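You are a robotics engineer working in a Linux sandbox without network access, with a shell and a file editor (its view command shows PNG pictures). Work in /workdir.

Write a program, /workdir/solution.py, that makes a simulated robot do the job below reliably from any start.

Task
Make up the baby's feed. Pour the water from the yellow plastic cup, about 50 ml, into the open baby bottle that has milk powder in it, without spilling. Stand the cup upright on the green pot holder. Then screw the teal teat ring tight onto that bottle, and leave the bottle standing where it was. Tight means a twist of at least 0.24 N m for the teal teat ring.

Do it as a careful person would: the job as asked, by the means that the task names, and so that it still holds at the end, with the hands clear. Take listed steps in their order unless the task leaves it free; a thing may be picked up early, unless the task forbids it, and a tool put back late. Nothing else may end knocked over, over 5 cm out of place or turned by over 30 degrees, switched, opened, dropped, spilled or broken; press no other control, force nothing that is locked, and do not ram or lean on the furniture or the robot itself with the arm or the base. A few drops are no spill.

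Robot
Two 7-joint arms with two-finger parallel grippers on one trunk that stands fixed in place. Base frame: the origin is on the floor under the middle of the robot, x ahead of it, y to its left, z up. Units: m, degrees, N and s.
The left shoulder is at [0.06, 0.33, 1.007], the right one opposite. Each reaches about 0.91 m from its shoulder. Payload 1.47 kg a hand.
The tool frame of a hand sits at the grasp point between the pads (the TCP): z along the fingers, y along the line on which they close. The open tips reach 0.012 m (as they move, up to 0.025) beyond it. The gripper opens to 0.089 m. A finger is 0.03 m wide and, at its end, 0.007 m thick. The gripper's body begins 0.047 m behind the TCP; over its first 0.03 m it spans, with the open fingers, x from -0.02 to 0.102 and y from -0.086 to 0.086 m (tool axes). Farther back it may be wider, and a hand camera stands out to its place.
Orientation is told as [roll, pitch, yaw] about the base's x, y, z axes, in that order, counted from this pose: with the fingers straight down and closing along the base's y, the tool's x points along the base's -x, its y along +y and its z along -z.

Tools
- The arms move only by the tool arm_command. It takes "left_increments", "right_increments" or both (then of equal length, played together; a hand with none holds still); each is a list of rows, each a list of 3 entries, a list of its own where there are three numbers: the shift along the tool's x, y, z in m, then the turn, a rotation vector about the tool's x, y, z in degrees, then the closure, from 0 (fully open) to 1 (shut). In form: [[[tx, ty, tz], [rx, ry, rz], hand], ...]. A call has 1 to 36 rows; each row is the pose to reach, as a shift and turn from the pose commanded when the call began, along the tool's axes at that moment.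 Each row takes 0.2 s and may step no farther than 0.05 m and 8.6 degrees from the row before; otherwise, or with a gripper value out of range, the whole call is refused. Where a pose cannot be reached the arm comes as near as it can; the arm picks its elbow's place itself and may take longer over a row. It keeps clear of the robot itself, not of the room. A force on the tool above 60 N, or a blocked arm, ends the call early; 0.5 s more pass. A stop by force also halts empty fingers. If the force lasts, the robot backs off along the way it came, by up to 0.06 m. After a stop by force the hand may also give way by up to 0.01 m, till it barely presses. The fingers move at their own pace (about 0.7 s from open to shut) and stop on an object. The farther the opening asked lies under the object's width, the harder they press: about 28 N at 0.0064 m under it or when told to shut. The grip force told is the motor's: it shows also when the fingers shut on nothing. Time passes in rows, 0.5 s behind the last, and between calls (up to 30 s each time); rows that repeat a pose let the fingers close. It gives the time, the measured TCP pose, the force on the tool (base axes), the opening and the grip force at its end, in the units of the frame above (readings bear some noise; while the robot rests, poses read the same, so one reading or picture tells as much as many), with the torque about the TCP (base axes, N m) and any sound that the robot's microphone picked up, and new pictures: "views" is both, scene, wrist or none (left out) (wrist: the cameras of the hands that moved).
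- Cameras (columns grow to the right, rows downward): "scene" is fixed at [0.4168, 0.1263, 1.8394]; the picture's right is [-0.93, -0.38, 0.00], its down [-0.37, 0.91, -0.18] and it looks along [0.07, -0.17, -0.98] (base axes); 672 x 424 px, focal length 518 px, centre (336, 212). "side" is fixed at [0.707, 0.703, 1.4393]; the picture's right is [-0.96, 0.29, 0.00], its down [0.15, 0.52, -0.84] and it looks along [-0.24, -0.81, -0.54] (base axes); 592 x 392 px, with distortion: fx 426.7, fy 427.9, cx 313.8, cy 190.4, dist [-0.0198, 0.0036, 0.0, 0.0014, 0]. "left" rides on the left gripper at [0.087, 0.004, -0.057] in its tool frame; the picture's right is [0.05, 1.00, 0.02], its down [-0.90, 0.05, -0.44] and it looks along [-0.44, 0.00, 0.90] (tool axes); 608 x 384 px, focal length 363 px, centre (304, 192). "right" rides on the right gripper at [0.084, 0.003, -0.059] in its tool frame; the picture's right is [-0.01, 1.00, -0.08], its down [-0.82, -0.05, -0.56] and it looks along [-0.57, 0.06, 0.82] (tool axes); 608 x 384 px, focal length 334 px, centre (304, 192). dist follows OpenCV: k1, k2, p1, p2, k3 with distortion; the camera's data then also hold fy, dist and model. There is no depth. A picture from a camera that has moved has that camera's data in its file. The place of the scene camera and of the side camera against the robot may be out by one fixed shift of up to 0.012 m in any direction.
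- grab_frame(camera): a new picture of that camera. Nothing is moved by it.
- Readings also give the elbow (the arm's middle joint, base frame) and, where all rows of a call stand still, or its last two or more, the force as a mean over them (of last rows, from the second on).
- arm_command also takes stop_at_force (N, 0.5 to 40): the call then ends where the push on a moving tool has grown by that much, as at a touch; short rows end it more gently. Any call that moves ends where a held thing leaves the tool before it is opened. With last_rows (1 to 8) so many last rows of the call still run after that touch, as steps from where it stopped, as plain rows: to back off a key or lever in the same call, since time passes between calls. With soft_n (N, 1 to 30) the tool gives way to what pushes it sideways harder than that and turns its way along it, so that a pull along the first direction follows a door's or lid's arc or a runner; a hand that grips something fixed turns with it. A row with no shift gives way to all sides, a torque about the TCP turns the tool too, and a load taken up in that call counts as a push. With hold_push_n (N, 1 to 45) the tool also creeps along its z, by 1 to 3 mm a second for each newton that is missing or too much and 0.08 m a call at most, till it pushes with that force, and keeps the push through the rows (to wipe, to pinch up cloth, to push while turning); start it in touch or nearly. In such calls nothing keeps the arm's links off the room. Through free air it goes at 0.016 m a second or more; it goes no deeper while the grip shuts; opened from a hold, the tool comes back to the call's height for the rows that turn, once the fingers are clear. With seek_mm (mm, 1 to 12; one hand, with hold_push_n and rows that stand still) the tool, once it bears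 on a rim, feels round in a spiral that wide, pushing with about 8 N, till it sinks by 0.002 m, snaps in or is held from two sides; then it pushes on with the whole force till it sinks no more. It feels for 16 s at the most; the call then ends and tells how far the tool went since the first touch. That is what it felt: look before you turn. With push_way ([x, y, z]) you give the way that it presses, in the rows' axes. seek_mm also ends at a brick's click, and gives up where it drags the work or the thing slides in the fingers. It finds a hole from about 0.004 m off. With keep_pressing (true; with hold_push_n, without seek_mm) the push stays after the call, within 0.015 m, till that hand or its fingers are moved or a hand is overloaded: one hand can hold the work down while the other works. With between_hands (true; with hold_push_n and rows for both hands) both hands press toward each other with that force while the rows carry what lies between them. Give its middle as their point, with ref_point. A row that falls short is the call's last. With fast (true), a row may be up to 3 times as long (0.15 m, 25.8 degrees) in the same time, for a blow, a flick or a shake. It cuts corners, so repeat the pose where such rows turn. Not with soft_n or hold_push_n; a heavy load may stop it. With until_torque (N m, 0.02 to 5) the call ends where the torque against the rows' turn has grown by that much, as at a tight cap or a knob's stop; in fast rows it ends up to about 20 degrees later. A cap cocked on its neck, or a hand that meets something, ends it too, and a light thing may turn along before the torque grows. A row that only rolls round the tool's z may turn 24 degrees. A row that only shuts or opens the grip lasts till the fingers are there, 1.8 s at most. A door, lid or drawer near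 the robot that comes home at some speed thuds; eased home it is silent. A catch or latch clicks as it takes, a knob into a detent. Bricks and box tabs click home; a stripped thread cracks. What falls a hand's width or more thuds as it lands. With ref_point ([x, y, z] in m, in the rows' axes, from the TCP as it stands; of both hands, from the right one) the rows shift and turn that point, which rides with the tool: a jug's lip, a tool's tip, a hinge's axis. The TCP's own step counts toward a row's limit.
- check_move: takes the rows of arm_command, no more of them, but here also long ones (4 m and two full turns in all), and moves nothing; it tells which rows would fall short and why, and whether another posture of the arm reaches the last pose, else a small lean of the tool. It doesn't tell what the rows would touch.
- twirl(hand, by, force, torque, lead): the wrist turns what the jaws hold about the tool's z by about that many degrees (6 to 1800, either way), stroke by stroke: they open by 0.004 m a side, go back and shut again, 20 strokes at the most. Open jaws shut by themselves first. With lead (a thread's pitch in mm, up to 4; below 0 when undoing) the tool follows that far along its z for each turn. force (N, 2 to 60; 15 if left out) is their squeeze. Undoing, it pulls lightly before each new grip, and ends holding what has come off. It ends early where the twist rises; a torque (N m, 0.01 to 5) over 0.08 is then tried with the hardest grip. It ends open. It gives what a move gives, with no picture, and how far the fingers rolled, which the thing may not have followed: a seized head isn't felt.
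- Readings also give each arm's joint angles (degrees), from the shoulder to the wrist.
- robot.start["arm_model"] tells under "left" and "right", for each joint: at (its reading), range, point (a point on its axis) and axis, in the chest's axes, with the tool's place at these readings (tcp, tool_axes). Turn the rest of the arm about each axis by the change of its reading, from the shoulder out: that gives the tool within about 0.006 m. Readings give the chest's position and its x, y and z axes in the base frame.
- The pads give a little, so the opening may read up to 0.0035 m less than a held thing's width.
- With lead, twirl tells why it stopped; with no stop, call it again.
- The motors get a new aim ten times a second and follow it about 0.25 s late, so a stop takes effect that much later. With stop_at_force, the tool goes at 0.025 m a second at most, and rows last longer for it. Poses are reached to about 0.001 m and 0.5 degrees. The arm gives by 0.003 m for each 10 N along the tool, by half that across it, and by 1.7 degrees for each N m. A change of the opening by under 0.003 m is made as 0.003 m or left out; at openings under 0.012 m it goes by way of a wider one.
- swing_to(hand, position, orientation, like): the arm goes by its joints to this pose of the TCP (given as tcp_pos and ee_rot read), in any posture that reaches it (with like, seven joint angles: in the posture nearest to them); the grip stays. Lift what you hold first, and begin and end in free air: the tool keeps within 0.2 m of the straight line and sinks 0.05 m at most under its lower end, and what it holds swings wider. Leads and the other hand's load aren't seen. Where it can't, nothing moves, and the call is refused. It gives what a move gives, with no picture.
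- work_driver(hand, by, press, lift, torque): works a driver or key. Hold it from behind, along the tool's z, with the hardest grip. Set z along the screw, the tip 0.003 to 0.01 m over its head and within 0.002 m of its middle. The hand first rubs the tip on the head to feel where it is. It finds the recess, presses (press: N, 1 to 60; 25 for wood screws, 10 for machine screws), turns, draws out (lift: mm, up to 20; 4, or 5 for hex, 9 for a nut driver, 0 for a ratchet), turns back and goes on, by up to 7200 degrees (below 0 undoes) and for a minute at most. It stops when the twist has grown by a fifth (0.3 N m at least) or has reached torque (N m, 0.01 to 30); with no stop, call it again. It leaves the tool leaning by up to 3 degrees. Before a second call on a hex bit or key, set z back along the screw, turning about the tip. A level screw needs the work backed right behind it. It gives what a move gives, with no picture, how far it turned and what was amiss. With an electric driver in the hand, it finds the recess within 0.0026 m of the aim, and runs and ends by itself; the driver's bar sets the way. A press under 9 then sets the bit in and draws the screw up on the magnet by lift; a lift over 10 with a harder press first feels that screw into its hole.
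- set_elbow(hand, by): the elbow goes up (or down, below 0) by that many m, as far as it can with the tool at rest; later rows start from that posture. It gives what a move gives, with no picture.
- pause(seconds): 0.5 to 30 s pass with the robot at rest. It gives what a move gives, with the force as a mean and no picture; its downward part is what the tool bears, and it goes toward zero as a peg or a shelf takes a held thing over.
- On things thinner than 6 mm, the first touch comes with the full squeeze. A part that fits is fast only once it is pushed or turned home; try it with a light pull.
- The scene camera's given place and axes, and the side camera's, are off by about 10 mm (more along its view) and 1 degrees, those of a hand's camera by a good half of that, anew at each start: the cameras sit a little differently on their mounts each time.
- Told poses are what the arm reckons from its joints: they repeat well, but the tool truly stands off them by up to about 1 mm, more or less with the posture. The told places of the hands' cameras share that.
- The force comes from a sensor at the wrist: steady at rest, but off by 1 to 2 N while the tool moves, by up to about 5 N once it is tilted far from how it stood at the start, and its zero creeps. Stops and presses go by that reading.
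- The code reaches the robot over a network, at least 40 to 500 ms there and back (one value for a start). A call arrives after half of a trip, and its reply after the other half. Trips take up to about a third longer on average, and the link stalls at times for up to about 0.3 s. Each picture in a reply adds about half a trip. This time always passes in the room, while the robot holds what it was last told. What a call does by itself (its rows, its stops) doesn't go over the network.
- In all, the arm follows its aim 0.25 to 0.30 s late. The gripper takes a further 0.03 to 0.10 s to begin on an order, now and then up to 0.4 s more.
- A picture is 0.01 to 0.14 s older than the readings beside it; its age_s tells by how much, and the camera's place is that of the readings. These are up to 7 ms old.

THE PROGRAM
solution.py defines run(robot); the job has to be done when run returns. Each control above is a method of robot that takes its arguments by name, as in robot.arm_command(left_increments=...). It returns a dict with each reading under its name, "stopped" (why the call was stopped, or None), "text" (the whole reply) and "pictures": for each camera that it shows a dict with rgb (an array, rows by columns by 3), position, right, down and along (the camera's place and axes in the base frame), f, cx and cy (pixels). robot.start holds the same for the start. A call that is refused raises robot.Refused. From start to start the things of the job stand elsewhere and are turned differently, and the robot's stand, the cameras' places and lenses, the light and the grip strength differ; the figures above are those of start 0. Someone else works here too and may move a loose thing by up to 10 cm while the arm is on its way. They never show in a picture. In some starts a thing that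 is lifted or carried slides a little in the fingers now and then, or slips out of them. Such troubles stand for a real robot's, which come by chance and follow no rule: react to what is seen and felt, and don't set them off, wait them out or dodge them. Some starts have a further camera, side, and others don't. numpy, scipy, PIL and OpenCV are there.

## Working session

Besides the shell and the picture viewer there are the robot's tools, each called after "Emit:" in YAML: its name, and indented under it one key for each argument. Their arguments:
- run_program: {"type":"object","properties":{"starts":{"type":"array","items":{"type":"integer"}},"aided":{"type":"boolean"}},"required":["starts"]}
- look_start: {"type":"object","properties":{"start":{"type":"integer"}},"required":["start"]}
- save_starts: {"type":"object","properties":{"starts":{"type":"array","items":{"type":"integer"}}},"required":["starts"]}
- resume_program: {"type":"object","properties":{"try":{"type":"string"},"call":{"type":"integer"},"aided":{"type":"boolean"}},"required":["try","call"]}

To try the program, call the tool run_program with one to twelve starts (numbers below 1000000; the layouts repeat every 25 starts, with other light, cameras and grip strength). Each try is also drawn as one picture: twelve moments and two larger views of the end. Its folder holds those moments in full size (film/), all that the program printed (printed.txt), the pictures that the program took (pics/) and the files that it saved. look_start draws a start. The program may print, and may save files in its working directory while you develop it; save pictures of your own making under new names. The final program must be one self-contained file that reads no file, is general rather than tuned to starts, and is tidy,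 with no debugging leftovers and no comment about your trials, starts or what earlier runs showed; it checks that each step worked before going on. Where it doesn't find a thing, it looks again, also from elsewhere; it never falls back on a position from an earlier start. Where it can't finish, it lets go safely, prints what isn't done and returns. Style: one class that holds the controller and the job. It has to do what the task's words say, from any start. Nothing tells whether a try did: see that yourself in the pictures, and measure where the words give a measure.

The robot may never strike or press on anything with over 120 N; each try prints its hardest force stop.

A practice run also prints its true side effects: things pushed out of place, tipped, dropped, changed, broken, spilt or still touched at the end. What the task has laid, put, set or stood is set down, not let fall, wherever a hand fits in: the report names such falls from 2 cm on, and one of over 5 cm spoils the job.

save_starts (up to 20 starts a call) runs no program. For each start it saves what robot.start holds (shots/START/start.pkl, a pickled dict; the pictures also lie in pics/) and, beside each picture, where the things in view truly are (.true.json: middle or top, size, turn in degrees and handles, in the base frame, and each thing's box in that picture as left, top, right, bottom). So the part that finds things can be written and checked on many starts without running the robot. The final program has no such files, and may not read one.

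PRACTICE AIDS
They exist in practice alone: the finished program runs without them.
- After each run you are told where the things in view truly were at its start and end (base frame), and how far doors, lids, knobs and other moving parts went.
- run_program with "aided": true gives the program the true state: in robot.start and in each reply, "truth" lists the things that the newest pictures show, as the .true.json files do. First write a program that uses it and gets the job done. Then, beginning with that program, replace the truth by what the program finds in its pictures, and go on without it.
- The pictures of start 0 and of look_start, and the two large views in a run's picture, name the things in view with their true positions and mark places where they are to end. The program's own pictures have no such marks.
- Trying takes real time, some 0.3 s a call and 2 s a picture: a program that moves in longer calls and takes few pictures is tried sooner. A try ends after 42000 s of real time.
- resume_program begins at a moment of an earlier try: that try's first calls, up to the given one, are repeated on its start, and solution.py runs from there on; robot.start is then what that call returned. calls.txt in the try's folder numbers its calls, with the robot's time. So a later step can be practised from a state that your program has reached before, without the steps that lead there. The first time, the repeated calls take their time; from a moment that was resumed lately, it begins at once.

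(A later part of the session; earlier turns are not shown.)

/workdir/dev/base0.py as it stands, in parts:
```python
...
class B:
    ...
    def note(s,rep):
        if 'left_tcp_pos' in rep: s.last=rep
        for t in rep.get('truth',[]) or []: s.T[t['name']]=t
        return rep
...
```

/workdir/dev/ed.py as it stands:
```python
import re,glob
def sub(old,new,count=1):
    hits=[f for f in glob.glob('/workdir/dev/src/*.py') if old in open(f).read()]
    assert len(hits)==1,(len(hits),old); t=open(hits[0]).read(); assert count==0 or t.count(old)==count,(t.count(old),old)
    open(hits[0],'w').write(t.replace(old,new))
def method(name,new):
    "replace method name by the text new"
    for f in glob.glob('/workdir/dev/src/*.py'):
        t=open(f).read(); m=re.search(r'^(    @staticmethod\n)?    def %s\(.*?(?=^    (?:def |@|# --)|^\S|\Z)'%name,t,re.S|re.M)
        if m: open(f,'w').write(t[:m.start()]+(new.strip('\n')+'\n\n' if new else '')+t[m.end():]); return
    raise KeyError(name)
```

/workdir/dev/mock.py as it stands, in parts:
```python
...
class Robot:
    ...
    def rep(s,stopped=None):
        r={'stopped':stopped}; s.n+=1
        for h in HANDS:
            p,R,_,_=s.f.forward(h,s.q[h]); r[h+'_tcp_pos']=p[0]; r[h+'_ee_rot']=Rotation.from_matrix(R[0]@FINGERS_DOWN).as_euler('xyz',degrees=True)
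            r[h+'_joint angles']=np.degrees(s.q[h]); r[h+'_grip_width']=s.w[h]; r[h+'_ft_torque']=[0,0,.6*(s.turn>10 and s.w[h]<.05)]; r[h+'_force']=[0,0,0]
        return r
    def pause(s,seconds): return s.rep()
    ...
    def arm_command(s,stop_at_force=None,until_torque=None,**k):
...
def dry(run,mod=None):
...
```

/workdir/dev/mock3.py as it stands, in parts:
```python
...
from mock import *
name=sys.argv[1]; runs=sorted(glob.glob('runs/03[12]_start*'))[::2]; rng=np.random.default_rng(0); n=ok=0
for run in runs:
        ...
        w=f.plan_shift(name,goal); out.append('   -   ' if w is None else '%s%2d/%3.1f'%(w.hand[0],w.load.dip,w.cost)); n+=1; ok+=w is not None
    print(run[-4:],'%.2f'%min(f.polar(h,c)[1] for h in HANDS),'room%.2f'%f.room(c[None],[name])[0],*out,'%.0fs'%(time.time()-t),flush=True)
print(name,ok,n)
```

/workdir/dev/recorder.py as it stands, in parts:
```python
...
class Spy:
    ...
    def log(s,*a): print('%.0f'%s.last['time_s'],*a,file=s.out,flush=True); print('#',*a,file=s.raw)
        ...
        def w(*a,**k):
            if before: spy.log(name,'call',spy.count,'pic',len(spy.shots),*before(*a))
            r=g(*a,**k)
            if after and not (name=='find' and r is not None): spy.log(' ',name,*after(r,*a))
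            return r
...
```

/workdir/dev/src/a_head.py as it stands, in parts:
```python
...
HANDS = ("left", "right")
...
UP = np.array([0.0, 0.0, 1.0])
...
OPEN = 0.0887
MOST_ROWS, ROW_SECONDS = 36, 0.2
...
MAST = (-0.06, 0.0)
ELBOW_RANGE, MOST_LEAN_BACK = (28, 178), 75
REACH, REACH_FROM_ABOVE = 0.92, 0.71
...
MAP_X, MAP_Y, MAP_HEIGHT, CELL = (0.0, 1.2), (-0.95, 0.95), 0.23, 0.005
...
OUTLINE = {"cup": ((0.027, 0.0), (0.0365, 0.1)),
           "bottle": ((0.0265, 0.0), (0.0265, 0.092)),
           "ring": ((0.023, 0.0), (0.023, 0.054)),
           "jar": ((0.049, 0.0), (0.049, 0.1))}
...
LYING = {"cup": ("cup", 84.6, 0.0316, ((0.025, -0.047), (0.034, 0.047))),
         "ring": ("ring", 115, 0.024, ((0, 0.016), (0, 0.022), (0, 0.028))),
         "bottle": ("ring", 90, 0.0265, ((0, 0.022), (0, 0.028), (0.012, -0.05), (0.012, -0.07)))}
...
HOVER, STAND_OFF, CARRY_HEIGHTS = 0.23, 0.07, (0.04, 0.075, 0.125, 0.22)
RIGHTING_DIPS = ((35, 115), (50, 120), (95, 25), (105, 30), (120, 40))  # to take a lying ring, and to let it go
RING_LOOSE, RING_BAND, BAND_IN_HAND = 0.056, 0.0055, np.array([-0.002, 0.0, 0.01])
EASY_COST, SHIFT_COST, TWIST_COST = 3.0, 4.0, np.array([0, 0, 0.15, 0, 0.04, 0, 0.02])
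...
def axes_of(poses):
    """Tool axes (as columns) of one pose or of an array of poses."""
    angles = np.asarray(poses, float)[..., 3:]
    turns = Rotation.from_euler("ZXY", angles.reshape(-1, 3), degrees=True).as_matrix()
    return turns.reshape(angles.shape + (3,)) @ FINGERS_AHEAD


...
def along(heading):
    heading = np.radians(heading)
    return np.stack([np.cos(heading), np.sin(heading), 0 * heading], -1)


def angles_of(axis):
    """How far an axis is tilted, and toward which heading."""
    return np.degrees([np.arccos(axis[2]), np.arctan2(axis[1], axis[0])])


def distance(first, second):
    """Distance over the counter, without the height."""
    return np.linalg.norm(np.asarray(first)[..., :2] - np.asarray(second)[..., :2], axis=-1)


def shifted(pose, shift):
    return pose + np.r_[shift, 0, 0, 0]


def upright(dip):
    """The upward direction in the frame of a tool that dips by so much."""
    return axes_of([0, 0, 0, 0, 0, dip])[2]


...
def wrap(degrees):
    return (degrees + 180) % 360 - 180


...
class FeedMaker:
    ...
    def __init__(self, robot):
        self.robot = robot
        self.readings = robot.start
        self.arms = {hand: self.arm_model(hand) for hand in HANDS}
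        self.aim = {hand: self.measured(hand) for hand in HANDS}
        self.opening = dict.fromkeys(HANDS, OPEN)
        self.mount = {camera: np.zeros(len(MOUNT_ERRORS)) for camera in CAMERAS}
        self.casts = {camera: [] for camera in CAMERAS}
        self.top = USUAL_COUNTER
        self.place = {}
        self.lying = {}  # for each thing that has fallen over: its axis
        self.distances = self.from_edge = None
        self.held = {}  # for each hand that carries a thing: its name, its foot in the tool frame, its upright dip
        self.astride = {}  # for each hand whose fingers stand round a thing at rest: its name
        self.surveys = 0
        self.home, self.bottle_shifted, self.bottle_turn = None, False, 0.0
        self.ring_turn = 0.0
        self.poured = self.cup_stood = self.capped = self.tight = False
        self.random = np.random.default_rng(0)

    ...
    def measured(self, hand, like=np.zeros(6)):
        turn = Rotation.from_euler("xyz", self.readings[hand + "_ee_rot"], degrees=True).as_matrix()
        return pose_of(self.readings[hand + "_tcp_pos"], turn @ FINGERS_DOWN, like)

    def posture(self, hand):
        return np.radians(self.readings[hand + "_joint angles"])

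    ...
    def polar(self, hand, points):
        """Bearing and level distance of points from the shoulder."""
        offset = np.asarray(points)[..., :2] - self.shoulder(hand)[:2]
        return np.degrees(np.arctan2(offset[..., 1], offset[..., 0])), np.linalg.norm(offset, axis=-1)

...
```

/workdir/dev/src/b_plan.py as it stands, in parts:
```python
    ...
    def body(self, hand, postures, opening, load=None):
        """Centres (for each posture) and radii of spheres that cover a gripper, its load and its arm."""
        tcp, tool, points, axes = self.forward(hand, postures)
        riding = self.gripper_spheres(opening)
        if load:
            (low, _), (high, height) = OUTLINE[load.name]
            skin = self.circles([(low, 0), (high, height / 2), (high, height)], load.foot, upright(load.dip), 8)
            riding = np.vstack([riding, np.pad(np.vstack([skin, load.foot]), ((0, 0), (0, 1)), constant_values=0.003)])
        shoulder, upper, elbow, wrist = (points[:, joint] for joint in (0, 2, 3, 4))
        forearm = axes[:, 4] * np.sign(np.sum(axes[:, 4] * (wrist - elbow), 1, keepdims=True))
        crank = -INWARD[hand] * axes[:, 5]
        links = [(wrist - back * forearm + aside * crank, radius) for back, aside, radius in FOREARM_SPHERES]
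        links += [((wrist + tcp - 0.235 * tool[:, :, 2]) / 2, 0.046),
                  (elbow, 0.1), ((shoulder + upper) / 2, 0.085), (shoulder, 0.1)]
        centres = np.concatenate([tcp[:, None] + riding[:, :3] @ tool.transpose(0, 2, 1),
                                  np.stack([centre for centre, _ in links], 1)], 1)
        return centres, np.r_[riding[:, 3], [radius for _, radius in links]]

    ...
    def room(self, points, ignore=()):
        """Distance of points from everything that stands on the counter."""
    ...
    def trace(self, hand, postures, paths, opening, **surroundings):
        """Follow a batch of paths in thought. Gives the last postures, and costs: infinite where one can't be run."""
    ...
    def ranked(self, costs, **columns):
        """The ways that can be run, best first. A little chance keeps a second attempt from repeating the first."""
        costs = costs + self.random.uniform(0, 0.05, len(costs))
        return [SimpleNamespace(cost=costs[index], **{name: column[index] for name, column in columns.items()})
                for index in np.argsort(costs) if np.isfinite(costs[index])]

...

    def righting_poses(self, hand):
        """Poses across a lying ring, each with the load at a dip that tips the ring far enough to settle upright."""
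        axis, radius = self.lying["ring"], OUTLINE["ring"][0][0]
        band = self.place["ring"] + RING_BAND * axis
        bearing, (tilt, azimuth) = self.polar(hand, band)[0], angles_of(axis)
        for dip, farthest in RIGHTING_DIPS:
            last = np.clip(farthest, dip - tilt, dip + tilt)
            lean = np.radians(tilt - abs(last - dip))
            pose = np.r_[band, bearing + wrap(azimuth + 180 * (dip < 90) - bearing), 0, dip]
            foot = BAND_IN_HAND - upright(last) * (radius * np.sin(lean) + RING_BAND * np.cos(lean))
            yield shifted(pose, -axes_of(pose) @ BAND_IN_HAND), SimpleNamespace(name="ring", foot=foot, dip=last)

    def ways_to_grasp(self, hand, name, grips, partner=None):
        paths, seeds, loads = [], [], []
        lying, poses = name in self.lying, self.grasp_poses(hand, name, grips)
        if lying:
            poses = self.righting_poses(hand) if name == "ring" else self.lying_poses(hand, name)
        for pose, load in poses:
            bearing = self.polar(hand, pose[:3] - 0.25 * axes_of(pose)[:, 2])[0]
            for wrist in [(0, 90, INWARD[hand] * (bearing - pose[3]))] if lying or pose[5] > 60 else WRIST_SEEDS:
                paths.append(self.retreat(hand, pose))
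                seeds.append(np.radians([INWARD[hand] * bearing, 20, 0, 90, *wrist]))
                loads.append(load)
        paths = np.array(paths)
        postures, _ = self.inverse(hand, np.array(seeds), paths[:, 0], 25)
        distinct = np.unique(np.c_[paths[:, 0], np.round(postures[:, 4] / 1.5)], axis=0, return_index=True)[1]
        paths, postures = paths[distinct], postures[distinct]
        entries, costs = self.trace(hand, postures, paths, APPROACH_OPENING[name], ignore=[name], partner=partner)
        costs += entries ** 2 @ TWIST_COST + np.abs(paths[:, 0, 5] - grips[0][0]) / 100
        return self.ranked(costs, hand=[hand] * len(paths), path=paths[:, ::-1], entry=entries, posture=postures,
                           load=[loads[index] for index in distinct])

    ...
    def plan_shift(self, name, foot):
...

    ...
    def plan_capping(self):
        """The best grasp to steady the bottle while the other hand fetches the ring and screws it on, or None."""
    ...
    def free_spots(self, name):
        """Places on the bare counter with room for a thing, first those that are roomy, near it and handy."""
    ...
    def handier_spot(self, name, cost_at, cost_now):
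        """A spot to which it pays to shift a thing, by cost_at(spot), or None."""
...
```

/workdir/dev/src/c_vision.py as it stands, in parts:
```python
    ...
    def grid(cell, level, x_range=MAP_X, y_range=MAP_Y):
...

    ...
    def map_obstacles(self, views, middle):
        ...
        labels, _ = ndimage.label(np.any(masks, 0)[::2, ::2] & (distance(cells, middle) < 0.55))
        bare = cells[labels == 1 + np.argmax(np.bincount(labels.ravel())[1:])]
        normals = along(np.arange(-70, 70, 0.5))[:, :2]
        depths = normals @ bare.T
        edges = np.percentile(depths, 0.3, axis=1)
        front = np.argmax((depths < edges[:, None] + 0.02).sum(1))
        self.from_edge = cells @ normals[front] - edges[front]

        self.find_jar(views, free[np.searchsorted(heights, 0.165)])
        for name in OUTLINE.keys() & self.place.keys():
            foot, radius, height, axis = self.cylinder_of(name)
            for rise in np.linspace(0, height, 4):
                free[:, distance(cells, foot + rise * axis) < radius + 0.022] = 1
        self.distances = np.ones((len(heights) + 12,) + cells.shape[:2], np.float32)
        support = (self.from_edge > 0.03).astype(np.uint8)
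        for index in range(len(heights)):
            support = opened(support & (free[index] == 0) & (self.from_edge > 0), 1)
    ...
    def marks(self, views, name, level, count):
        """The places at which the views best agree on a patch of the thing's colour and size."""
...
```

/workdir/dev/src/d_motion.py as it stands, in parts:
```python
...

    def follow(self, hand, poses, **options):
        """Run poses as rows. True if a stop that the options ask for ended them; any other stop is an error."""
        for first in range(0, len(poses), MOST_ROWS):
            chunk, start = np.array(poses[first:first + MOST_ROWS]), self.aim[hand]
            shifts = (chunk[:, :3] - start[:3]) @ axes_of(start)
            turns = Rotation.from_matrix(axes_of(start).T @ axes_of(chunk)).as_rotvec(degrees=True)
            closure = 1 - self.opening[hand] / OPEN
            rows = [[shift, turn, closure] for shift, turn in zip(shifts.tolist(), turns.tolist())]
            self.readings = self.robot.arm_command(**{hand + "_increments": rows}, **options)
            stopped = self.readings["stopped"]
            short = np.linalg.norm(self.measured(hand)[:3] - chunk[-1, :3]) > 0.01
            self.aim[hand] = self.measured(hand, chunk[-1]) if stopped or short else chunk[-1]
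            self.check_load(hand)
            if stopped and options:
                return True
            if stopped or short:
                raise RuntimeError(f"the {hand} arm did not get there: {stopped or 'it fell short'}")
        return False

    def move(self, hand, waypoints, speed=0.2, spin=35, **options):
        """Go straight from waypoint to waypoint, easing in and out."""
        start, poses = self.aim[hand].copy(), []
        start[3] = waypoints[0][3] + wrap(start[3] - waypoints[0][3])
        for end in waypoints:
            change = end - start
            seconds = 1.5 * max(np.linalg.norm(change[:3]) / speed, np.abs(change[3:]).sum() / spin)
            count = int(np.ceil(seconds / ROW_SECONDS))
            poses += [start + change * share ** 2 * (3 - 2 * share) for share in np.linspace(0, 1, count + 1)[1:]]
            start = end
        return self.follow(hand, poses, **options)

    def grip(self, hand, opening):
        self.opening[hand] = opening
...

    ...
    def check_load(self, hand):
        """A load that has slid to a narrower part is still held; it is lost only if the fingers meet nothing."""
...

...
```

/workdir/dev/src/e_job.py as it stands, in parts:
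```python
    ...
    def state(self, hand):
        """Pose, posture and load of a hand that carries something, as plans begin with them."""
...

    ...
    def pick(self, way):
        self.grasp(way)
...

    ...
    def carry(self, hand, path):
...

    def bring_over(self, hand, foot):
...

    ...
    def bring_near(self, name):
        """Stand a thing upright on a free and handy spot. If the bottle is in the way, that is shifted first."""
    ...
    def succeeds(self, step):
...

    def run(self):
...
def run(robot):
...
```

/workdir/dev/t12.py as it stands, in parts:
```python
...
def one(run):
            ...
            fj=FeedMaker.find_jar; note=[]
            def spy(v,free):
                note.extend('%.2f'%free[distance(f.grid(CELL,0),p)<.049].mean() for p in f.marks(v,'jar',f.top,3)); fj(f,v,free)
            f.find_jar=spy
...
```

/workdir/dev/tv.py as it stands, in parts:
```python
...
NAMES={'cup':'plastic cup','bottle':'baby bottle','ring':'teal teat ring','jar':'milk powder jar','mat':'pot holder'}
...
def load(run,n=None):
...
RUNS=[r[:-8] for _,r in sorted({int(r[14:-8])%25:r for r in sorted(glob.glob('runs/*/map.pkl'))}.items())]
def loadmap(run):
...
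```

```bash
cd /workdir && cat > /tmp/e.py <<'EOF'
import sys; sys.path.insert(0,'dev')
from ed import *
method('find_jar','''
    def find_jar(self, views, free_below, free_above):
        """Note the powder jar, whose clear top the views look through: a cream patch that is neither flat nor tall."""
        for place in self.marks(views, "jar", self.top, 4):
            inside = distance(self.grid(CELL, 0), place) < OUTLINE["jar"][0][0]
            unknown = all(distance(place, other) > 0.06 for other in self.place.values())
            if unknown and free_below[inside].mean() < 0.5 < free_above[inside].mean():
                self.place["jar"] = place
                return
''')
sub('self.find_jar(views, free[np.searchsorted(heights, 0.165)])','self.find_jar(views, *free[np.searchsorted(heights, (0.03, 0.16))])')
method('follow','''
    def follow(self, hand, poses, **options):
        """Run poses as rows. True if a stop that the options ask for ended them; any other stop is an error."""
        for first in range(0, len(poses), MOST_ROWS):
            chunk, start = np.array(poses[first:first + MOST_ROWS]), self.aim[hand]
            shifts = (chunk[:, :3] - start[:3]) @ axes_of(start)
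            turns = Rotation.from_matrix(axes_of(start).T @ axes_of(chunk)).as_rotvec(degrees=True)
            closure, was_free = 1 - self.opening[hand] / OPEN, not self.arm_touched()
            rows = [[shift, turn, closure] for shift, turn in zip(shifts.tolist(), turns.tolist())]
            self.readings = self.robot.arm_command(**{hand + "_increments": rows}, **options)
            stopped, touched = self.readings["stopped"], self.arm_touched()
            short = np.linalg.norm(self.measured(hand)[:3] - chunk[-1, :3]) > 0.01
            self.aim[hand] = self.measured(hand, chunk[-1]) if stopped or short else chunk[-1]
            self.check_load(hand)
            if touched and was_free:
                self.back_out(hand, chunk)
                raise RuntimeError(f"the {hand} arm touched something")
            if stopped and options and not touched:
                return True
            if stopped or short:
                raise RuntimeError(f"the {hand} arm did not get there: {stopped or 'it fell short'}")
        return False

    def arm_touched(self):
        return "leant on" in self.readings["text"] or "blocked" in (self.readings["stopped"] or "")

    def back_out(self, hand, poses):
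        """Go back along poses on which the arm met something, and give the arms a wider berth from now on."""
        self.berth += 0.012
        reached = np.linalg.norm(poses[:, :3] - self.aim[hand][:3], axis=1).argmin()
        self.move(hand, poses[:reached + 1:4][::-1], 0.1)
''')
sub('''        self.surveys = 0
''','''        self.surveys, self.berth = 0, 0.0
''')
sub('return centres, np.r_[riding[:, 3], [radius for _, radius in links]]','return centres, np.r_[riding[:, 3], [radius + self.berth for _, radius in links]]')
sub('ELBOW_RANGE, MOST_LEAN_BACK = (28, 178), 75','ELBOW_RANGE, MOST_LEAN_BACK, MOST_ARM_TWIST = (28, 178), 75, 80')
sub('''        costs += entries ** 2 @ TWIST_COST + np.abs(paths[:, 0, 5] - grips[0][0]) / 100
''','''        costs += entries ** 2 @ TWIST_COST + np.abs(paths[:, 0, 5] - grips[0][0]) / 100
        costs[np.degrees(np.abs(entries[:, 2])) > MOST_ARM_TWIST] = np.inf
''')
EOF
python /tmp/e.py; python - <<'EOF'
import pickle
T,s=pickle.load(open('/workdir/runs/039_start5018/truth.pkl','rb')); print(list(s)); print(repr(s.get('text'))[:600], s.get('stopped','NOKEY'))
T,s=pickle.load(open('/workdir/runs/032_start2049/truth.pkl','rb')); print(list(s)); print(repr(s.get('text'))[:200], s.get('stopped','NOKEY'))
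EOF
```

```text
['stopped', 'text', 'time_s', 'left_tcp_pos', 'left_ee_rot', 'left_force', 'left_ft_torque', 'left_grip_width', 'left_grasp_force', 'left_joint angles', 'left_elbow', 'right_tcp_pos', 'right_ee_rot', 'right_force', 'right_ft_torque', 'right_grip_width', 'right_grasp_force', 'right_joint angles', 'right_elbow', 'chest position', 'chest axes', 'truth', 'arm_model']
'time_s: 0.0\nleft_tcp_pos: [0.3177, -0.0441, 1.1439]\nleft_ee_rot: [0.1, 0.1, 0.2]\nleft_force: [0.0, 0.0, 0.0]\nleft_ft_torque: [0.0, 0.0, 0.0]\nleft_grip_width: 0.0889\nleft_grasp_force: 0.1\nleft_joint angles: [47.1, -2.6, 8.1, 90.7, 0.4, 92.0, -124.7]\nleft_elbow: [0.0812, 0.2969, 1.3021]\nright_tcp_pos: [0.3638, -0.4754, 1.1833]\nright_ee_rot: [0.2, 0.1, 0.1]\nright_force: [0.0, 0.0, 0.0]\nright_ft_torque: [0.0, 0.0, 0.0]\nright_grip_width: 0.0889\nright_grasp_force: 0.1\nright_joint angles: [-62.5, -26.0, 25.0, 102.8, 10.9, 101.0, 142.1]\nright_elbow: [0.04, -0.244, 1.291]\nchest positi None
['stopped', 'text', 'time_s', 'left_tcp_pos', 'left_ee_rot', 'left_force', 'left_ft_torque', 'left_grip_width', 'left_grasp_force', 'left_joint angles', 'left_elbow', 'right_tcp_pos', 'right_ee_rot', 'right_force', 'right_ft_torque', 'right_grip_width', 'right_grasp_force', 'right_joint angles', 'right_elbow', 'chest position', 'chest axes', 'arm_model']
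'time_s: 0.0\nleft_tcp_pos: [0.2564, 0.2961, 1.2586]\nleft_ee_rot: [0.1, 0.0, 0.0]\nleft_force: [0.0, 0.0, 0.0]\nleft_ft_torque: [0.0, 0.0, 0.0]\nleft_grip_width: 0.0887\nleft_grasp_force: 0.0\nleft_j None
```

```bash
cd /workdir; sed -i "s/r={'stopped':stopped}; s.n+=1/r={'stopped':stopped,'text':''}; s.n+=1/" dev/mock.py; cat dev/show.py; grep -v "swing_to" runs/038_start5022/calls.txt | cut -c1-150 | awk 'NR>60' | awk '{print}' | grep -n "" | sed -n 1,10p; ls runs/038_start5022/pics | grep png | tr '\n' ' ' | cut -c1-3000; (timeout 280 python dev/t12.py 026_start1016 039)
```

```text
import cv2,numpy as np,sys,glob
run,cols,w=sys.argv[1],int(sys.argv[2]),int(sys.argv[3]); d='runs/'+run.replace('_','_start')+'/pics/'; T=[]
for n in sys.argv[4:]:
    p=glob.glob(d+'%03d_*.png'%int(n))[0]; im=cv2.resize(cv2.imread(p),(w,w*384//608),interpolation=cv2.INTER_AREA); cv2.putText(im,p[len(d):-4],(5,20),0,.6,(255,0,255),2); T.append(im)
while len(T)%cols: T.append(T[0]*0)
cv2.imwrite('dev/m1.png',np.vstack([np.hstack(T[i:i+cols]) for i in range(0,len(T),cols)]))
1:95 198.9 s arm_command
2:96 204.6 s arm_command
3:97 205.7 s arm_command
4:98 209.8 s arm_command
5:99 210.9 s arm_command
6:100 213.0 s arm_command
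7:101 213.2 s grab_frame
8:102 215.5 s arm_command
9:106 221.7 s grab_frame
10:108 223.8 s grab_frame
000_left.png 000_right.png 000_scene.png 000_side.png 004_scene.png 006_left.png 008_left.png 011_left.png 013_left.png 016_left.png 018_left.png 021_left.png 023_left.png 026_left.png 030_right.png 032_right.png 034_right.png 037_right.png 040_right.png 042_right.png 045_right.png 047_right.png 050_right.png 058_left.png 060_left.png 066_scene.png 068_right.png 070_left.png 074_left.png 078_left.png 085_left.png 088_left.png 091_scene.png 094_right.png 098_left.png 104_left.png 113_right.png 115_right.png 125_right.png 131_scene.png 133_left.png 135_left.png 137_left.png 139_left.png 142_left.png 144_left.png 146_left.png 148_left.png 150_left.png 154_right.png 156_right.png 158_right.png 161_right.png 163_right.png 165_right.png 167_right.png 169_right.png 172_right.png 179_right.png 184_scene.png 186_left.png 188_left.png 190_left.png 192_left.png 194_left.png 196_left.png 199_left.png 201_left.png 203_left.png 206_right.png 208_right.png 210_right.png 213_right.png 215_right.png 217_right.png 219_right.png 221_right.png 223_right.png 232_right.png 234_right.png 244_right.png 249_scene.png 251_left.png 253_left.png 255_left.png 257_left.png 259_left.png 261_left.png 263_left.png 266_left.png 268_left.png 271_right.png 273_right.png 275_right.png 277_right.png 279_right.png 281_right.png 284_right.png 286_right.png 288_right.png 292_scene.png 294_left.png 296_left.png 298_left.png 300_left.png 302_left.png 304_left.png 306_left.png 308_left.png 310_left.png 314_right.png 316_right.png 318_right.png 320_right.png 322_right.png 324_right.png 326_right.png 328_right.png 330_right.png 333_scene.png 335_left.png 337_left.png 339_left.png 341_left.png 343_left.png 345_left.png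 347_left.png 349_left.png 351_left.png 355_right.png 357_right.png 359_right.png 361_right.png 363_right.png 365_right.png 367_right.png 369_right.png 371_right.png 
runs/026_start1016n one
    f.map_obstacles(W,np.mean([f.place[n] for n in('mat','ring') if n in f.place],0))
    ~~~~~~~~~~~~~~~^^^^^^^^^^^^^^^^^^^^^^^^^^^^^^^^^^^^^^^^^^^^^^^^^^^^^^^^^^^^^^^^^^
  File "<string>", line 761, in map_obstacles
TypeError: one.<locals>.spy() takes 2 positional arguments but 3 were given

runs/039_start5018n one
    f.map_obstacles(W,np.mean([f.place[n] for n in('mat','ring') if n in f.place],0))
    ~~~~~~~~~~~~~~~^^^^^^^^^^^^^^^^^^^^^^^^^^^^^^^^^^^^^^^^^^^^^^^^^^^^^^^^^^^^^^^^^^
  File "<string>", line 761, in map_obstacles
TypeError: one.<locals>.spy() takes 2 positional arguments but 3 were given

runs/039_start5022n one
    f.map_obstacles(W,np.mean([f.place[n] for n in('mat','ring') if n in f.place],0))
    ~~~~~~~~~~~~~~~^^^^^^^^^^^^^^^^^^^^^^^^^^^^^^^^^^^^^^^^^^^^^^^^^^^^^^^^^^^^^^^^^^
  File "<string>", line 761, in map_obstacles
TypeError: one.<locals>.spy() takes 2 positional arguments but 3 were given
```

```bash
cd /workdir && python - <<'EOF'
t=open('dev/t12.py').read()
t=t.replace("""def spy(v,free):
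                note.extend('%.2f'%free[distance(f.grid(CELL,0),p)<.049].mean() for p in f.marks(v,'jar',f.top,3)); fj(f,v,free)""","""def spy(v,lo,free):
                note.extend('%.2f,%.2f'%(lo[distance(f.grid(CELL,0),p)<.049].mean(),free[distance(f.grid(CELL,0),p)<.049].mean()) for p in f.marks(v,'jar',f.top,4)); fj(f,v,lo,free)""")
open('dev/t12.py','w').write(t)
EOF
timeout 560 python dev/t12.py 026 027 039 2>&1 | cut -c1-200
```

```text
026_1013@0 jar [0 0] 0.64,1.00/0.82,1.00/0.51,0.00/0.85,0.27 20s
026_1013@36 ring lies jar [0 0] 0.67,1.00/0.77,1.00/0.51,0.00/0.98,0.97 19s
026_1013@55 ring lies jar [0 0] 0.63,1.00/0.82,1.00/0.86,0.32/0.00,0.00 20s
026_1016@0 jar [0 0] 0.98,1.00/0.79,0.24/0.69,0.90/0.95,1.00 19s
026_1017@0 jar [0 0] 0.62,1.00/0.96,1.00/0.95,1.00/0.46,0.22 21s
026_1018@0 jar [0 0] 0.66,1.00/0.95,1.00/1.00,1.00/0.00,0.00 14s
026_1021@0 jar err 7 0.41,1.00/0.55,0.13/0.59,0.00/0.62,0.00 18s
026_1022@0 jar [0 0] 0.55,1.00/0.12,0.37/0.00,0.00/0.85,0.94 20s
026_1023@0 jar err 9 0.46,1.00/0.00,0.00/0.01,0.00/0.81,1.00 17s
026_1026@0 jar [0 0] 0.59,1.00/0.98,1.00/0.88,1.00/0.70,0.84 20s
026_1031@0 jar err 4 0.24,0.96/0.53,0.16/0.09,0.00/0.74,1.00 18s
026_1040@0 jar [0 0] 0.76,1.00/0.53,0.30/0.69,0.00/0.00,0.00 19s
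026_1049@0 jar err 13 0.36,1.00/0.42,0.14/0.89,0.58/0.61,1.00 16s
027_1013@0 jar [0 0] 0.61,1.00/0.85,1.00/0.51,0.00/0.81,0.26 20s
027_1027@0 jar [0 0] 0.63,1.00/0.48,0.42/0.94,1.00/0.55,0.00 18s
027_1028@0 jar err 2 0.33,1.00/0.52,0.88/0.00,0.00/0.64,1.00 21s
027_1029@0 jar err 10 0.44,1.00/0.86,0.97/0.60,0.40/0.92,1.00 21s
027_1030@0 jar [0 0] 0.62,1.00/0.86,0.96/0.85,1.00 24s
027_1032@0 jar [0 0] 0.55,1.00/0.91,0.65/0.47,0.00/0.58,0.24 24s
027_1033@0 jar [0 0] 0.66,1.00/1.00,1.00/0.63,1.00/0.06,0.00 24s
027_1035@0 jar [0 0] 0.52,1.00/0.53,0.42/0.07,0.00/0.23,0.00 21s
027_1044@0 jar [0 0] 0.68,1.00/0.00,0.00/0.42,0.27/0.43,0.00 28s
027_1045@0 jar err 10 0.49,1.00/0.83,0.21/0.95,1.00/0.62,1.00 27s
039_5018@0 jar [0 0] 0.58,1.00/0.17,0.03/0.00,0.00/0.63,1.00 24s
039_5018@45 jar [0 0] 0.29,0.05/0.54,1.00/0.00,0.00/1.00,1.00 18s
039_5022@0 jar [0 0] 0.59,1.00/0.95,0.99/0.97,0.89/0.92,1.00 26s
039_5022@35 ring lies jar [0 0] 0.51,1.00/0.98,0.96/0.99,1.00/0.74,0.69 23s
```

```bash
cd /workdir && python dev/show.py 038_5022 3 500 113 115 125 179 232 234 244 249 333
```

```text
(no output)
```

View /workdir/dev/m1.png

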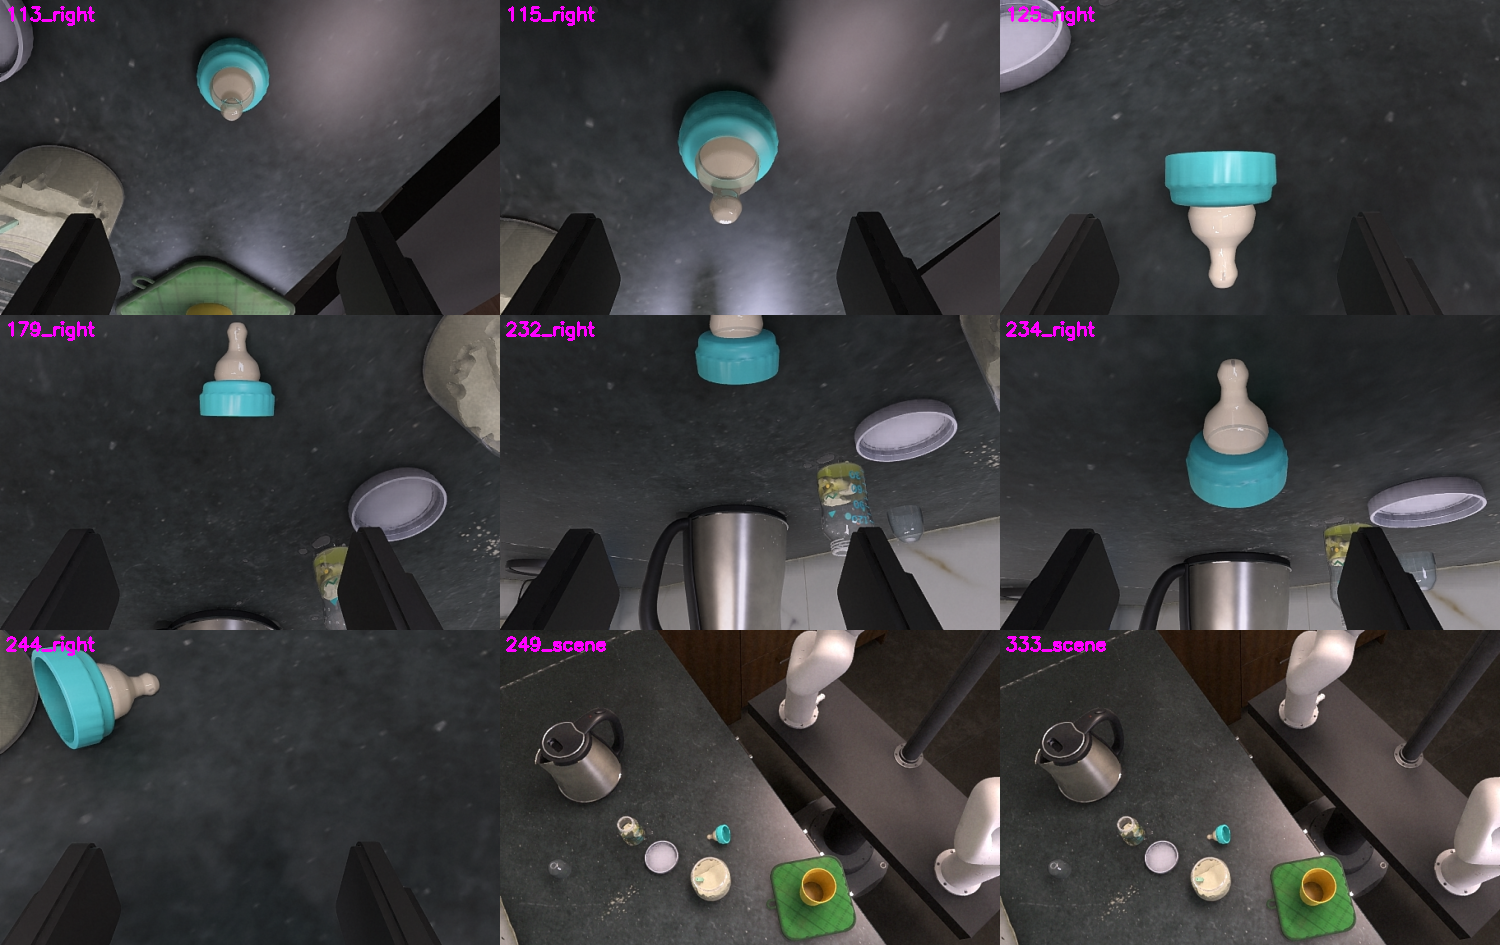

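```bash
cd /workdir && cat > /tmp/e.py <<'EOF'
import sys; sys.path.insert(0,'dev')
from ed import *
sub('if unknown and free_below[inside].mean() < 0.5 < free_above[inside].mean():','if unknown and free_below[inside].mean() < 0.88 and free_above[inside].mean() > 0.5:')
EOF
python /tmp/e.py
cat > dev/mock4.py <<'EOF'
"planning coverage for a lying ring"
import sys,glob; sys.path.insert(0,'dev')
from mock import *
from multiprocessing import Pool
name='ring'; runs=sorted(glob.glob('runs/03[12]_start*'))
def one(run):
    rng=np.random.default_rng(int(run[-4:]))
    f=loadmap(run); f.robot=Robot(f); f.readings=f.robot.rep(); f.aim={h:f.measured(h) for h in HANDS}; f.poured=True
    f.place['cup']=f.place['mat']; src=f.place['ring']
    if f.plan_capping() is None: f.place['bottle']=next(f.free_spots('bottle'))
    goal=f.place['bottle']
    for _ in range(999):
        c=src+(goal-src)*rng.uniform(0,.8)+rng.normal(0,.04,3); c[2]=f.top+LYING[name][2]; i,j=((c[:2]-[MAP_X[0],MAP_Y[0]])/CELL).astype(int)
        if f.room(c[None],[name])[0]>.035 and f.from_edge[i,j]>.04: break
    out=[]; t=time.time(); ok=0
    for az in range(0,360,60):
        tl=np.radians(LYING[name][1]); a=along(az)*np.sin(tl)+UP*np.cos(tl); f.lying={name:a}; f.place[name]=c-.009*a
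        s=f.handier_spot(name,lambda s:0,np.inf); w=None if s is None else f.plan_shift(name,s)
        out.append('      -      ' if w is None else '%s%3d,%3d/%3.1f'%(w.hand[0],w.path[-1,5],w.path[-1,4],w.cost)); ok+=w is not None
    print(run[-4:],'%.2f'%min(f.polar(h,c)[1] for h in HANDS),'room%.2f'%f.room(c[None],[name])[0],*out,'%.0fs'%(time.time()-t),flush=True); return ok
with Pool(2) as p: print(sum(p.map(one,runs,1)),6*len(runs))
EOF
timeout 570 python dev/mock4.py
```

```text
2002 0.46 room0.05       -             -             -       r120,  0/4.4 r 95,  0/1.2 r105,  0/3.6 4s
2003 0.58 room0.05 r 95,  0/2.1       -             -       r 95,  0/4.5       -       r 95,  0/1.1 2s
2004 0.50 room0.06 r 95,  0/1.1 r120,  0/3.3       -             -             -       r 95,  0/2.4 3s
2005 0.58 room0.08 r 95,  0/0.8 r105,  0/2.5 r105,  0/2.2       -       r 35,  0/2.3 r 95,  0/0.8 4s
2007 0.52 room0.05 r105,  0/2.1       -             -             -       r120,  0/1.9 r105,  0/3.6 2s
2021 0.54 room0.10 r 95,  0/0.9 r120,  0/1.9 r120,  0/4.7       -       r120,  0/1.2 r 95,  0/3.0 4s
2018 0.33 room0.07 r105,  0/1.6 r 50,  0/1.5 r105,  0/1.4 r 95,  0/2.5 r 95,  0/2.5 r120,  0/3.0 7s
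2022 0.45 room0.12 l 95,  0/0.4 l 95,  0/0.6 l 50,  0/0.9 r105,  0/0.7 r 95,  0/0.7 r 95,  0/0.5 9s
2023 0.57 room0.12 r 95,  0/0.8 r 95,  0/0.4 r 95,  0/0.6 r 50,  0/1.0 r 50,  0/1.3 r 95,  0/2.6 6s
2024 0.52 room0.07 l 95,  0/0.9 l 95,  0/0.5 l 95,  0/1.0       -       l 95,  0/1.4 l105,  0/0.8 3s
2008 0.49 room0.05 r 95,  0/0.9 r105,  0/1.6       -             -       r 95,  0/2.5       -       2s
2010 0.56 room0.07       -       r105,  0/2.1       -       r 35,  0/2.4 r 95,  0/0.9 r 95,  0/0.7 4s
2019 0.48 room0.11 r 95,  0/0.5 r 95,  0/0.4 r 95,  0/0.6 r120,  0/1.3 r 95,  0/0.6       -       5s
2013 0.51 room0.08 r 95,  0/0.5 r 95,  0/0.4 r 95,  0/0.6 r 50,  0/0.8 r 95,  0/0.8 r 95,  0/0.6 5s
2020 0.55 room0.05 r 95,  0/1.2 r105,  0/4.3       -             -             -             -       2s
2026 0.48 room0.07       -       r120,  0/1.1 r105,  0/2.4       -       r 95,  0/4.1       -       3s
2031 0.55 room0.10 l 95,  0/0.6 l 95,  0/0.5 l 95,  0/0.8       -       l 95,  0/0.8 l105,  0/1.0 3s
2040 0.54 room0.08       -             -       r 95,  0/1.1 r 50,  0/1.3 r 95,  0/1.0 r 95,  0/0.6 5s
2042 0.53 room0.06 r105,  0/2.2       -             -             -       r 50,  0/3.4 r 95,  0/1.1 3s
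2049 0.47 room0.06 l105,  0/1.8       -             -       l 95,  0/5.9 l120,  0/3.2 l 95,  0/1.0 5s
84 120
```

```bash
cd /workdir && cat > /tmp/e.py <<'EOF'
import sys; sys.path.insert(0,'dev')
from ed import *
sub('''RIGHTING_DIPS = ((35, 115), (50, 120), (95, 25), (105, 30), (120, 40))  # to take a lying ring, and to let it go
''','''# Grips of a lying ring as (heading from where the teat points, dip at which it is taken, dip at which it is let go).
RIGHTING_GRIPS = ((180, 35, 115), (180, 50, 120), (0, 95, 25), (0, 105, 30), (0, 120, 40),
                  (0, 40, 40), (0, 60, 60), (0, 80, 80), (180, 70, 70), (180, 90, 90), (180, 115, 115))
''')
method('righting_poses','''
    def righting_poses(self, hand):
        """Poses across a lying ring, each with the load at a dip that tips the ring far enough to settle upright.

        The last resort is a grip that keeps its dip, and just lays the ring down where there is more room.
        """
        axis, radius = self.lying["ring"], OUTLINE["ring"][0][0]
        band = self.place["ring"] + RING_BAND * axis
        bearing, (tilt, azimuth) = self.polar(hand, band)[0], angles_of(axis)
        for turn, dip, farthest in RIGHTING_GRIPS:
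            last = np.clip(farthest, dip - tilt, dip + tilt)
            lean = np.radians(tilt - abs(last - dip))
            pose = np.r_[band, bearing + wrap(azimuth + turn - bearing), 0, dip]
            foot = BAND_IN_HAND - upright(last) * (radius * np.sin(lean) + RING_BAND * abs(np.cos(lean)))
            yield shifted(pose, -axes_of(pose) @ BAND_IN_HAND), SimpleNamespace(name="ring", foot=foot, dip=last)
''')
sub('''        paths, postures = paths[distinct], postures[distinct]
''','''        paths, postures, loads = paths[distinct], postures[distinct], [loads[index] for index in distinct]
''')
sub('''        costs[np.degrees(np.abs(entries[:, 2])) > MOST_ARM_TWIST] = np.inf
        return self.ranked(costs, hand=[hand] * len(paths), path=paths[:, ::-1], entry=entries, posture=postures,
                           load=[loads[index] for index in distinct])
''','''        costs += lying * 2 * SHIFT_COST * (paths[:, 0, 5] == [load.dip for load in loads])
        costs[np.degrees(np.abs(entries[:, 2])) > MOST_ARM_TWIST] = np.inf
        return self.ranked(costs, hand=[hand] * len(paths), path=paths[:, ::-1], entry=entries, posture=postures,
                           load=loads)
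''')
EOF
python /tmp/e.py; timeout 570 python dev/mock4.py
```

```text
2003 0.58 room0.05 r 95,  0/2.1       -       r 90,  0/9.0 r 95,  0/4.5       -       r 95,  0/1.1 5s
2002 0.46 room0.05 l115,  0/11.0 r 60,  0/8.6 r115,  0/10.5 r120,  0/4.4 r 95,  0/1.3 r105,  0/3.7 17s
2004 0.50 room0.06 r 95,  0/1.1 r120,  0/3.4 r115,  0/9.9 r 90,  0/9.2 r115,  0/10.6 r105,  0/2.1 15s
2005 0.58 room0.08 r 95,  0/0.8 r105,  0/2.5 r105,  0/2.2 r 90,  0/8.3 r 35,  0/2.3 r 95,  0/0.8 8s
2018 0.33 room0.07 r105,  0/1.6 r 50,  0/1.5 r105,  0/1.4 r 95,  0/2.5 r 95,  0/2.5 r120,  0/3.0 7s
2007 0.52 room0.05 r105,  0/2.1 r115,  0/8.9 r 90,  0/11.0 r 90,  0/10.6 r120,  0/1.8 r105,  0/3.6 11s
2021 0.54 room0.10 r 95,  0/0.9 r120,  0/1.9 r120,  0/4.7 r 90,  0/8.2 r120,  0/1.2 r 95,  0/3.1 6s
2022 0.45 room0.12 l 95,  0/0.4 l 95,  0/0.6 l 50,  0/0.9 r105,  0/0.7 r 95,  0/0.6 r 95,  0/0.5 7s
2023 0.57 room0.12 r 95,  0/0.7 r 95,  0/0.3 r 95,  0/0.6 r 50,  0/1.0 r 50,  0/1.3 r 95,  0/2.7 6s
2024 0.52 room0.07 l 95,  0/0.9 l 95,  0/0.5 l 95,  0/1.0 l 90,  0/8.5 l 95,  0/1.3 l 95,  0/1.2 6s
2008 0.49 room0.05 r 95,  0/0.9 r 95,  0/1.6       -       r 90,  0/8.4 r 95,  0/2.5       -       6s
2010 0.56 room0.07 r 40,  0/9.7 r105,  0/2.1 r 90,  0/8.3 r 35,  0/2.4 r 95,  0/0.9 r 95,  0/0.7 14s
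2013 0.51 room0.08 r 95,  0/0.5 r 95,  0/0.3 r 95,  0/0.6 r 50,  0/0.7 r 95,  0/0.8 r 95,  0/0.6 7s
2019 0.48 room0.11 r 95,  0/0.5 r 95,  0/0.3 r 95,  0/0.5 r120,  0/1.4 r 95,  0/0.7 r 90,  0/8.4 11s
2020 0.55 room0.05 r 95,  0/1.2 r105,  0/4.3       -       r 90,  0/9.0 l115,  0/11.5       -       11s
2031 0.55 room0.10 l 95,  0/0.6 l 95,  0/0.5 l 95,  0/0.9 l 90,  0/8.2 l 95,  0/0.8 l 95,  0/1.2 6s
2026 0.48 room0.07 r 80,  0/11.1 r120,  0/1.1 r105,  0/2.4 r 70,  0/10.3 r 95,  0/4.1 r 90,  0/9.1 13s
2040 0.54 room0.08 r 40,  0/8.9 l 90,  0/8.3 r 95,  0/1.1 r 50,  0/1.3 r 95,  0/1.0 r 95,  0/0.7 15s
2042 0.53 room0.06 r105,  0/2.2 r115,  0/10.0 r 90,  0/8.4 r 90,  0/10.9 r 50,  0/3.4 r 95,  0/1.1 16s
2049 0.47 room0.06 l105,  0/1.8 l115,  0/10.4 l 90,  0/8.4 l 95,  0/5.9 l120,  0/3.2 l 95,  0/1.0 15s
114 120
```

```bash
cd /workdir && cp dev/exp_rec.py dev/exp_rec_cup.py && cat > dev/exp_rec.py <<'EOF'

def experiment(f,spy):
    global ATTEMPTS
    kind=SCEN.get(tuple(np.round(spy.start['left_tcp_pos'],4).tolist())); spy.log('SCENARIO',kind); print(kind); rng=np.random.default_rng(int(spy.start['left_tcp_pos'][0]*1e4))
    if not kind: return
    ATTEMPTS=9; ALL=RIGHTING_GRIPS; todo=[int(k) for k in kind.split(',')]; want=[]
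    def over(*a): raise StopAsyncIteration
    def pour(): f.poured=True
    f.pour=pour; f.stand_cup=lambda:None
    def lay():
        spot=f.handier_spot('ring',lambda s:0 if f.from_edge[int(s[0]/CELL),int((s[1]+.95)/CELL)]>.12 else 4,np.inf); w=f.plan_shift('ring',spot); f.pick(w); f.bring_over(w.hand,spot); h=w.hand
        p=f.state(h)[0]; a=p.copy(); p[2]=f.top+.04; b=f.polar(h,p)[0]; d=f.held[h].dip-68 if f.held[h].dip>80 else 132
        ways=[np.array([a,shifted(a,.04*UP),np.r_[p[:3]+.03*UP,b+t,0,d],np.r_[p[:3],b+t,0,d]]) for t in range(-105,106,15)]
        c=f.trace(h,f.posture(h),ways,.045,ignore=['ring'])[1]+rng.uniform(0,2,len(ways))+(np.abs(np.arange(-105,106,15))/20)*(1 if want[-1] in(0,1) else -1 if want[-1] in(2,3,4,5,6) else 0)
        if not np.isfinite(c.min()): over()
        f.carry(h,ways[c.argmin()]); f.astride[h]=f.held.pop(h).name; f.grip(h,.085); spy.pause(seconds=1); raise RuntimeError('laid over')
    def cap():
        global RIGHTING_GRIPS
        if 'ring' in f.lying:
            if want:
                RIGHTING_GRIPS=(ALL[want.pop()],)
                if f.handier_spot('ring',lambda s:0,np.inf) is None: RIGHTING_GRIPS=ALL; spy.log('WANTED GRIP NOT POSSIBLE')
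            try: f.bring_near('ring')
            finally: RIGHTING_GRIPS=ALL
            spy.log('RIGHTED tilt',spy.T[NAMES['ring']]['tilt'])
        if not todo: over()
        want.append(todo.pop(0)); lay()
    f.cap=cap
    m=f.map_obstacles
    def mapped(*a): m(*a); spy.log('LYING',{n:(angles_of(x),(f.place[n]+x*OUTLINE[n][1][1]/2-spy.T[NAMES[n]]['centre'])*1e3) for n,x in f.lying.items()},spy.T[NAMES['ring']]['tilt'])
    f.map_obstacles=mapped
EOF
cat > /tmp/tl.py <<'EOF'
import sys; sys.path.insert(0,'dev')
import mock
from mock import *
for k in (8,14,20,33):
    def mod(f):
        r0=f.robot.arm_command; n=[0]
        def ac(**kw):
            r=r0(**kw); n[0]+=1
            if n[0] in(k,k+1): r['text']='the left forearm leant on something, up to 5 N'
            return r
        f.robot.arm_command=ac
    f=dry(RUNS[2],mod); print(f.berth,f.held.keys(),f.astride, f.succeeds(f.clear_hands), f.succeeds(f.work))
EOF
python /tmp/tl.py; timeout 500 python dev/mock.py | cut -c1-200
```

```text
2002 shift bottle [ 46 -26] b:r1.2 turn0 rise-0.71 FAIL the right arm touched something @['pour', 'make_handy', '<lambda>', 'shift', 'set_down', 'touch_down', 'follow'] 23s 12calls cpu9
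The ring is tight at 0.60 N m after 773 degrees.
0.012 dict_keys([]) {} True True
2002 shift bottle [ 46 -26] b:r1.2 c:l1.2 turn0 rise-0.25 FAIL the left arm touched something @['pour', 'pick', '<lambda>', 'grasp', 'move', 'follow'] 39s 21calls cpu16
The ring is tight at 0.60 N m after 773 degrees.
0.012 dict_keys([]) {} True True
2002 shift bottle [ 46 -26] b:r1.2 c:l1.2 pour-26,1,0.07 turn0 rise-0.25 FAIL the left arm touched something @['pour', '<lambda>', 'empty_cup', 'drain', 'tilt_to', 'follow'] 70s 30calls cpu18
The ring is tight at 0.60 N m after 773 degrees.
0.012 dict_keys([]) {} True True
2002 shift bottle [ 46 -26] b:r1.2 c:l1.2 pour-26,1,0.07 b:l1.6 turn0 rise-0.14 FAIL the left arm touched something @['cap', '<lambda>', 'grasp', 'squeeze', 'grip', 'follow'] 112s 50calls cpu23
The ring is tight at 0.60 N m after 773 degrees.
0.012 dict_keys([]) {} True True
Still running in the background as job /tmp/bash_jobs.1000/3e792b614571 (pid 12891).
```

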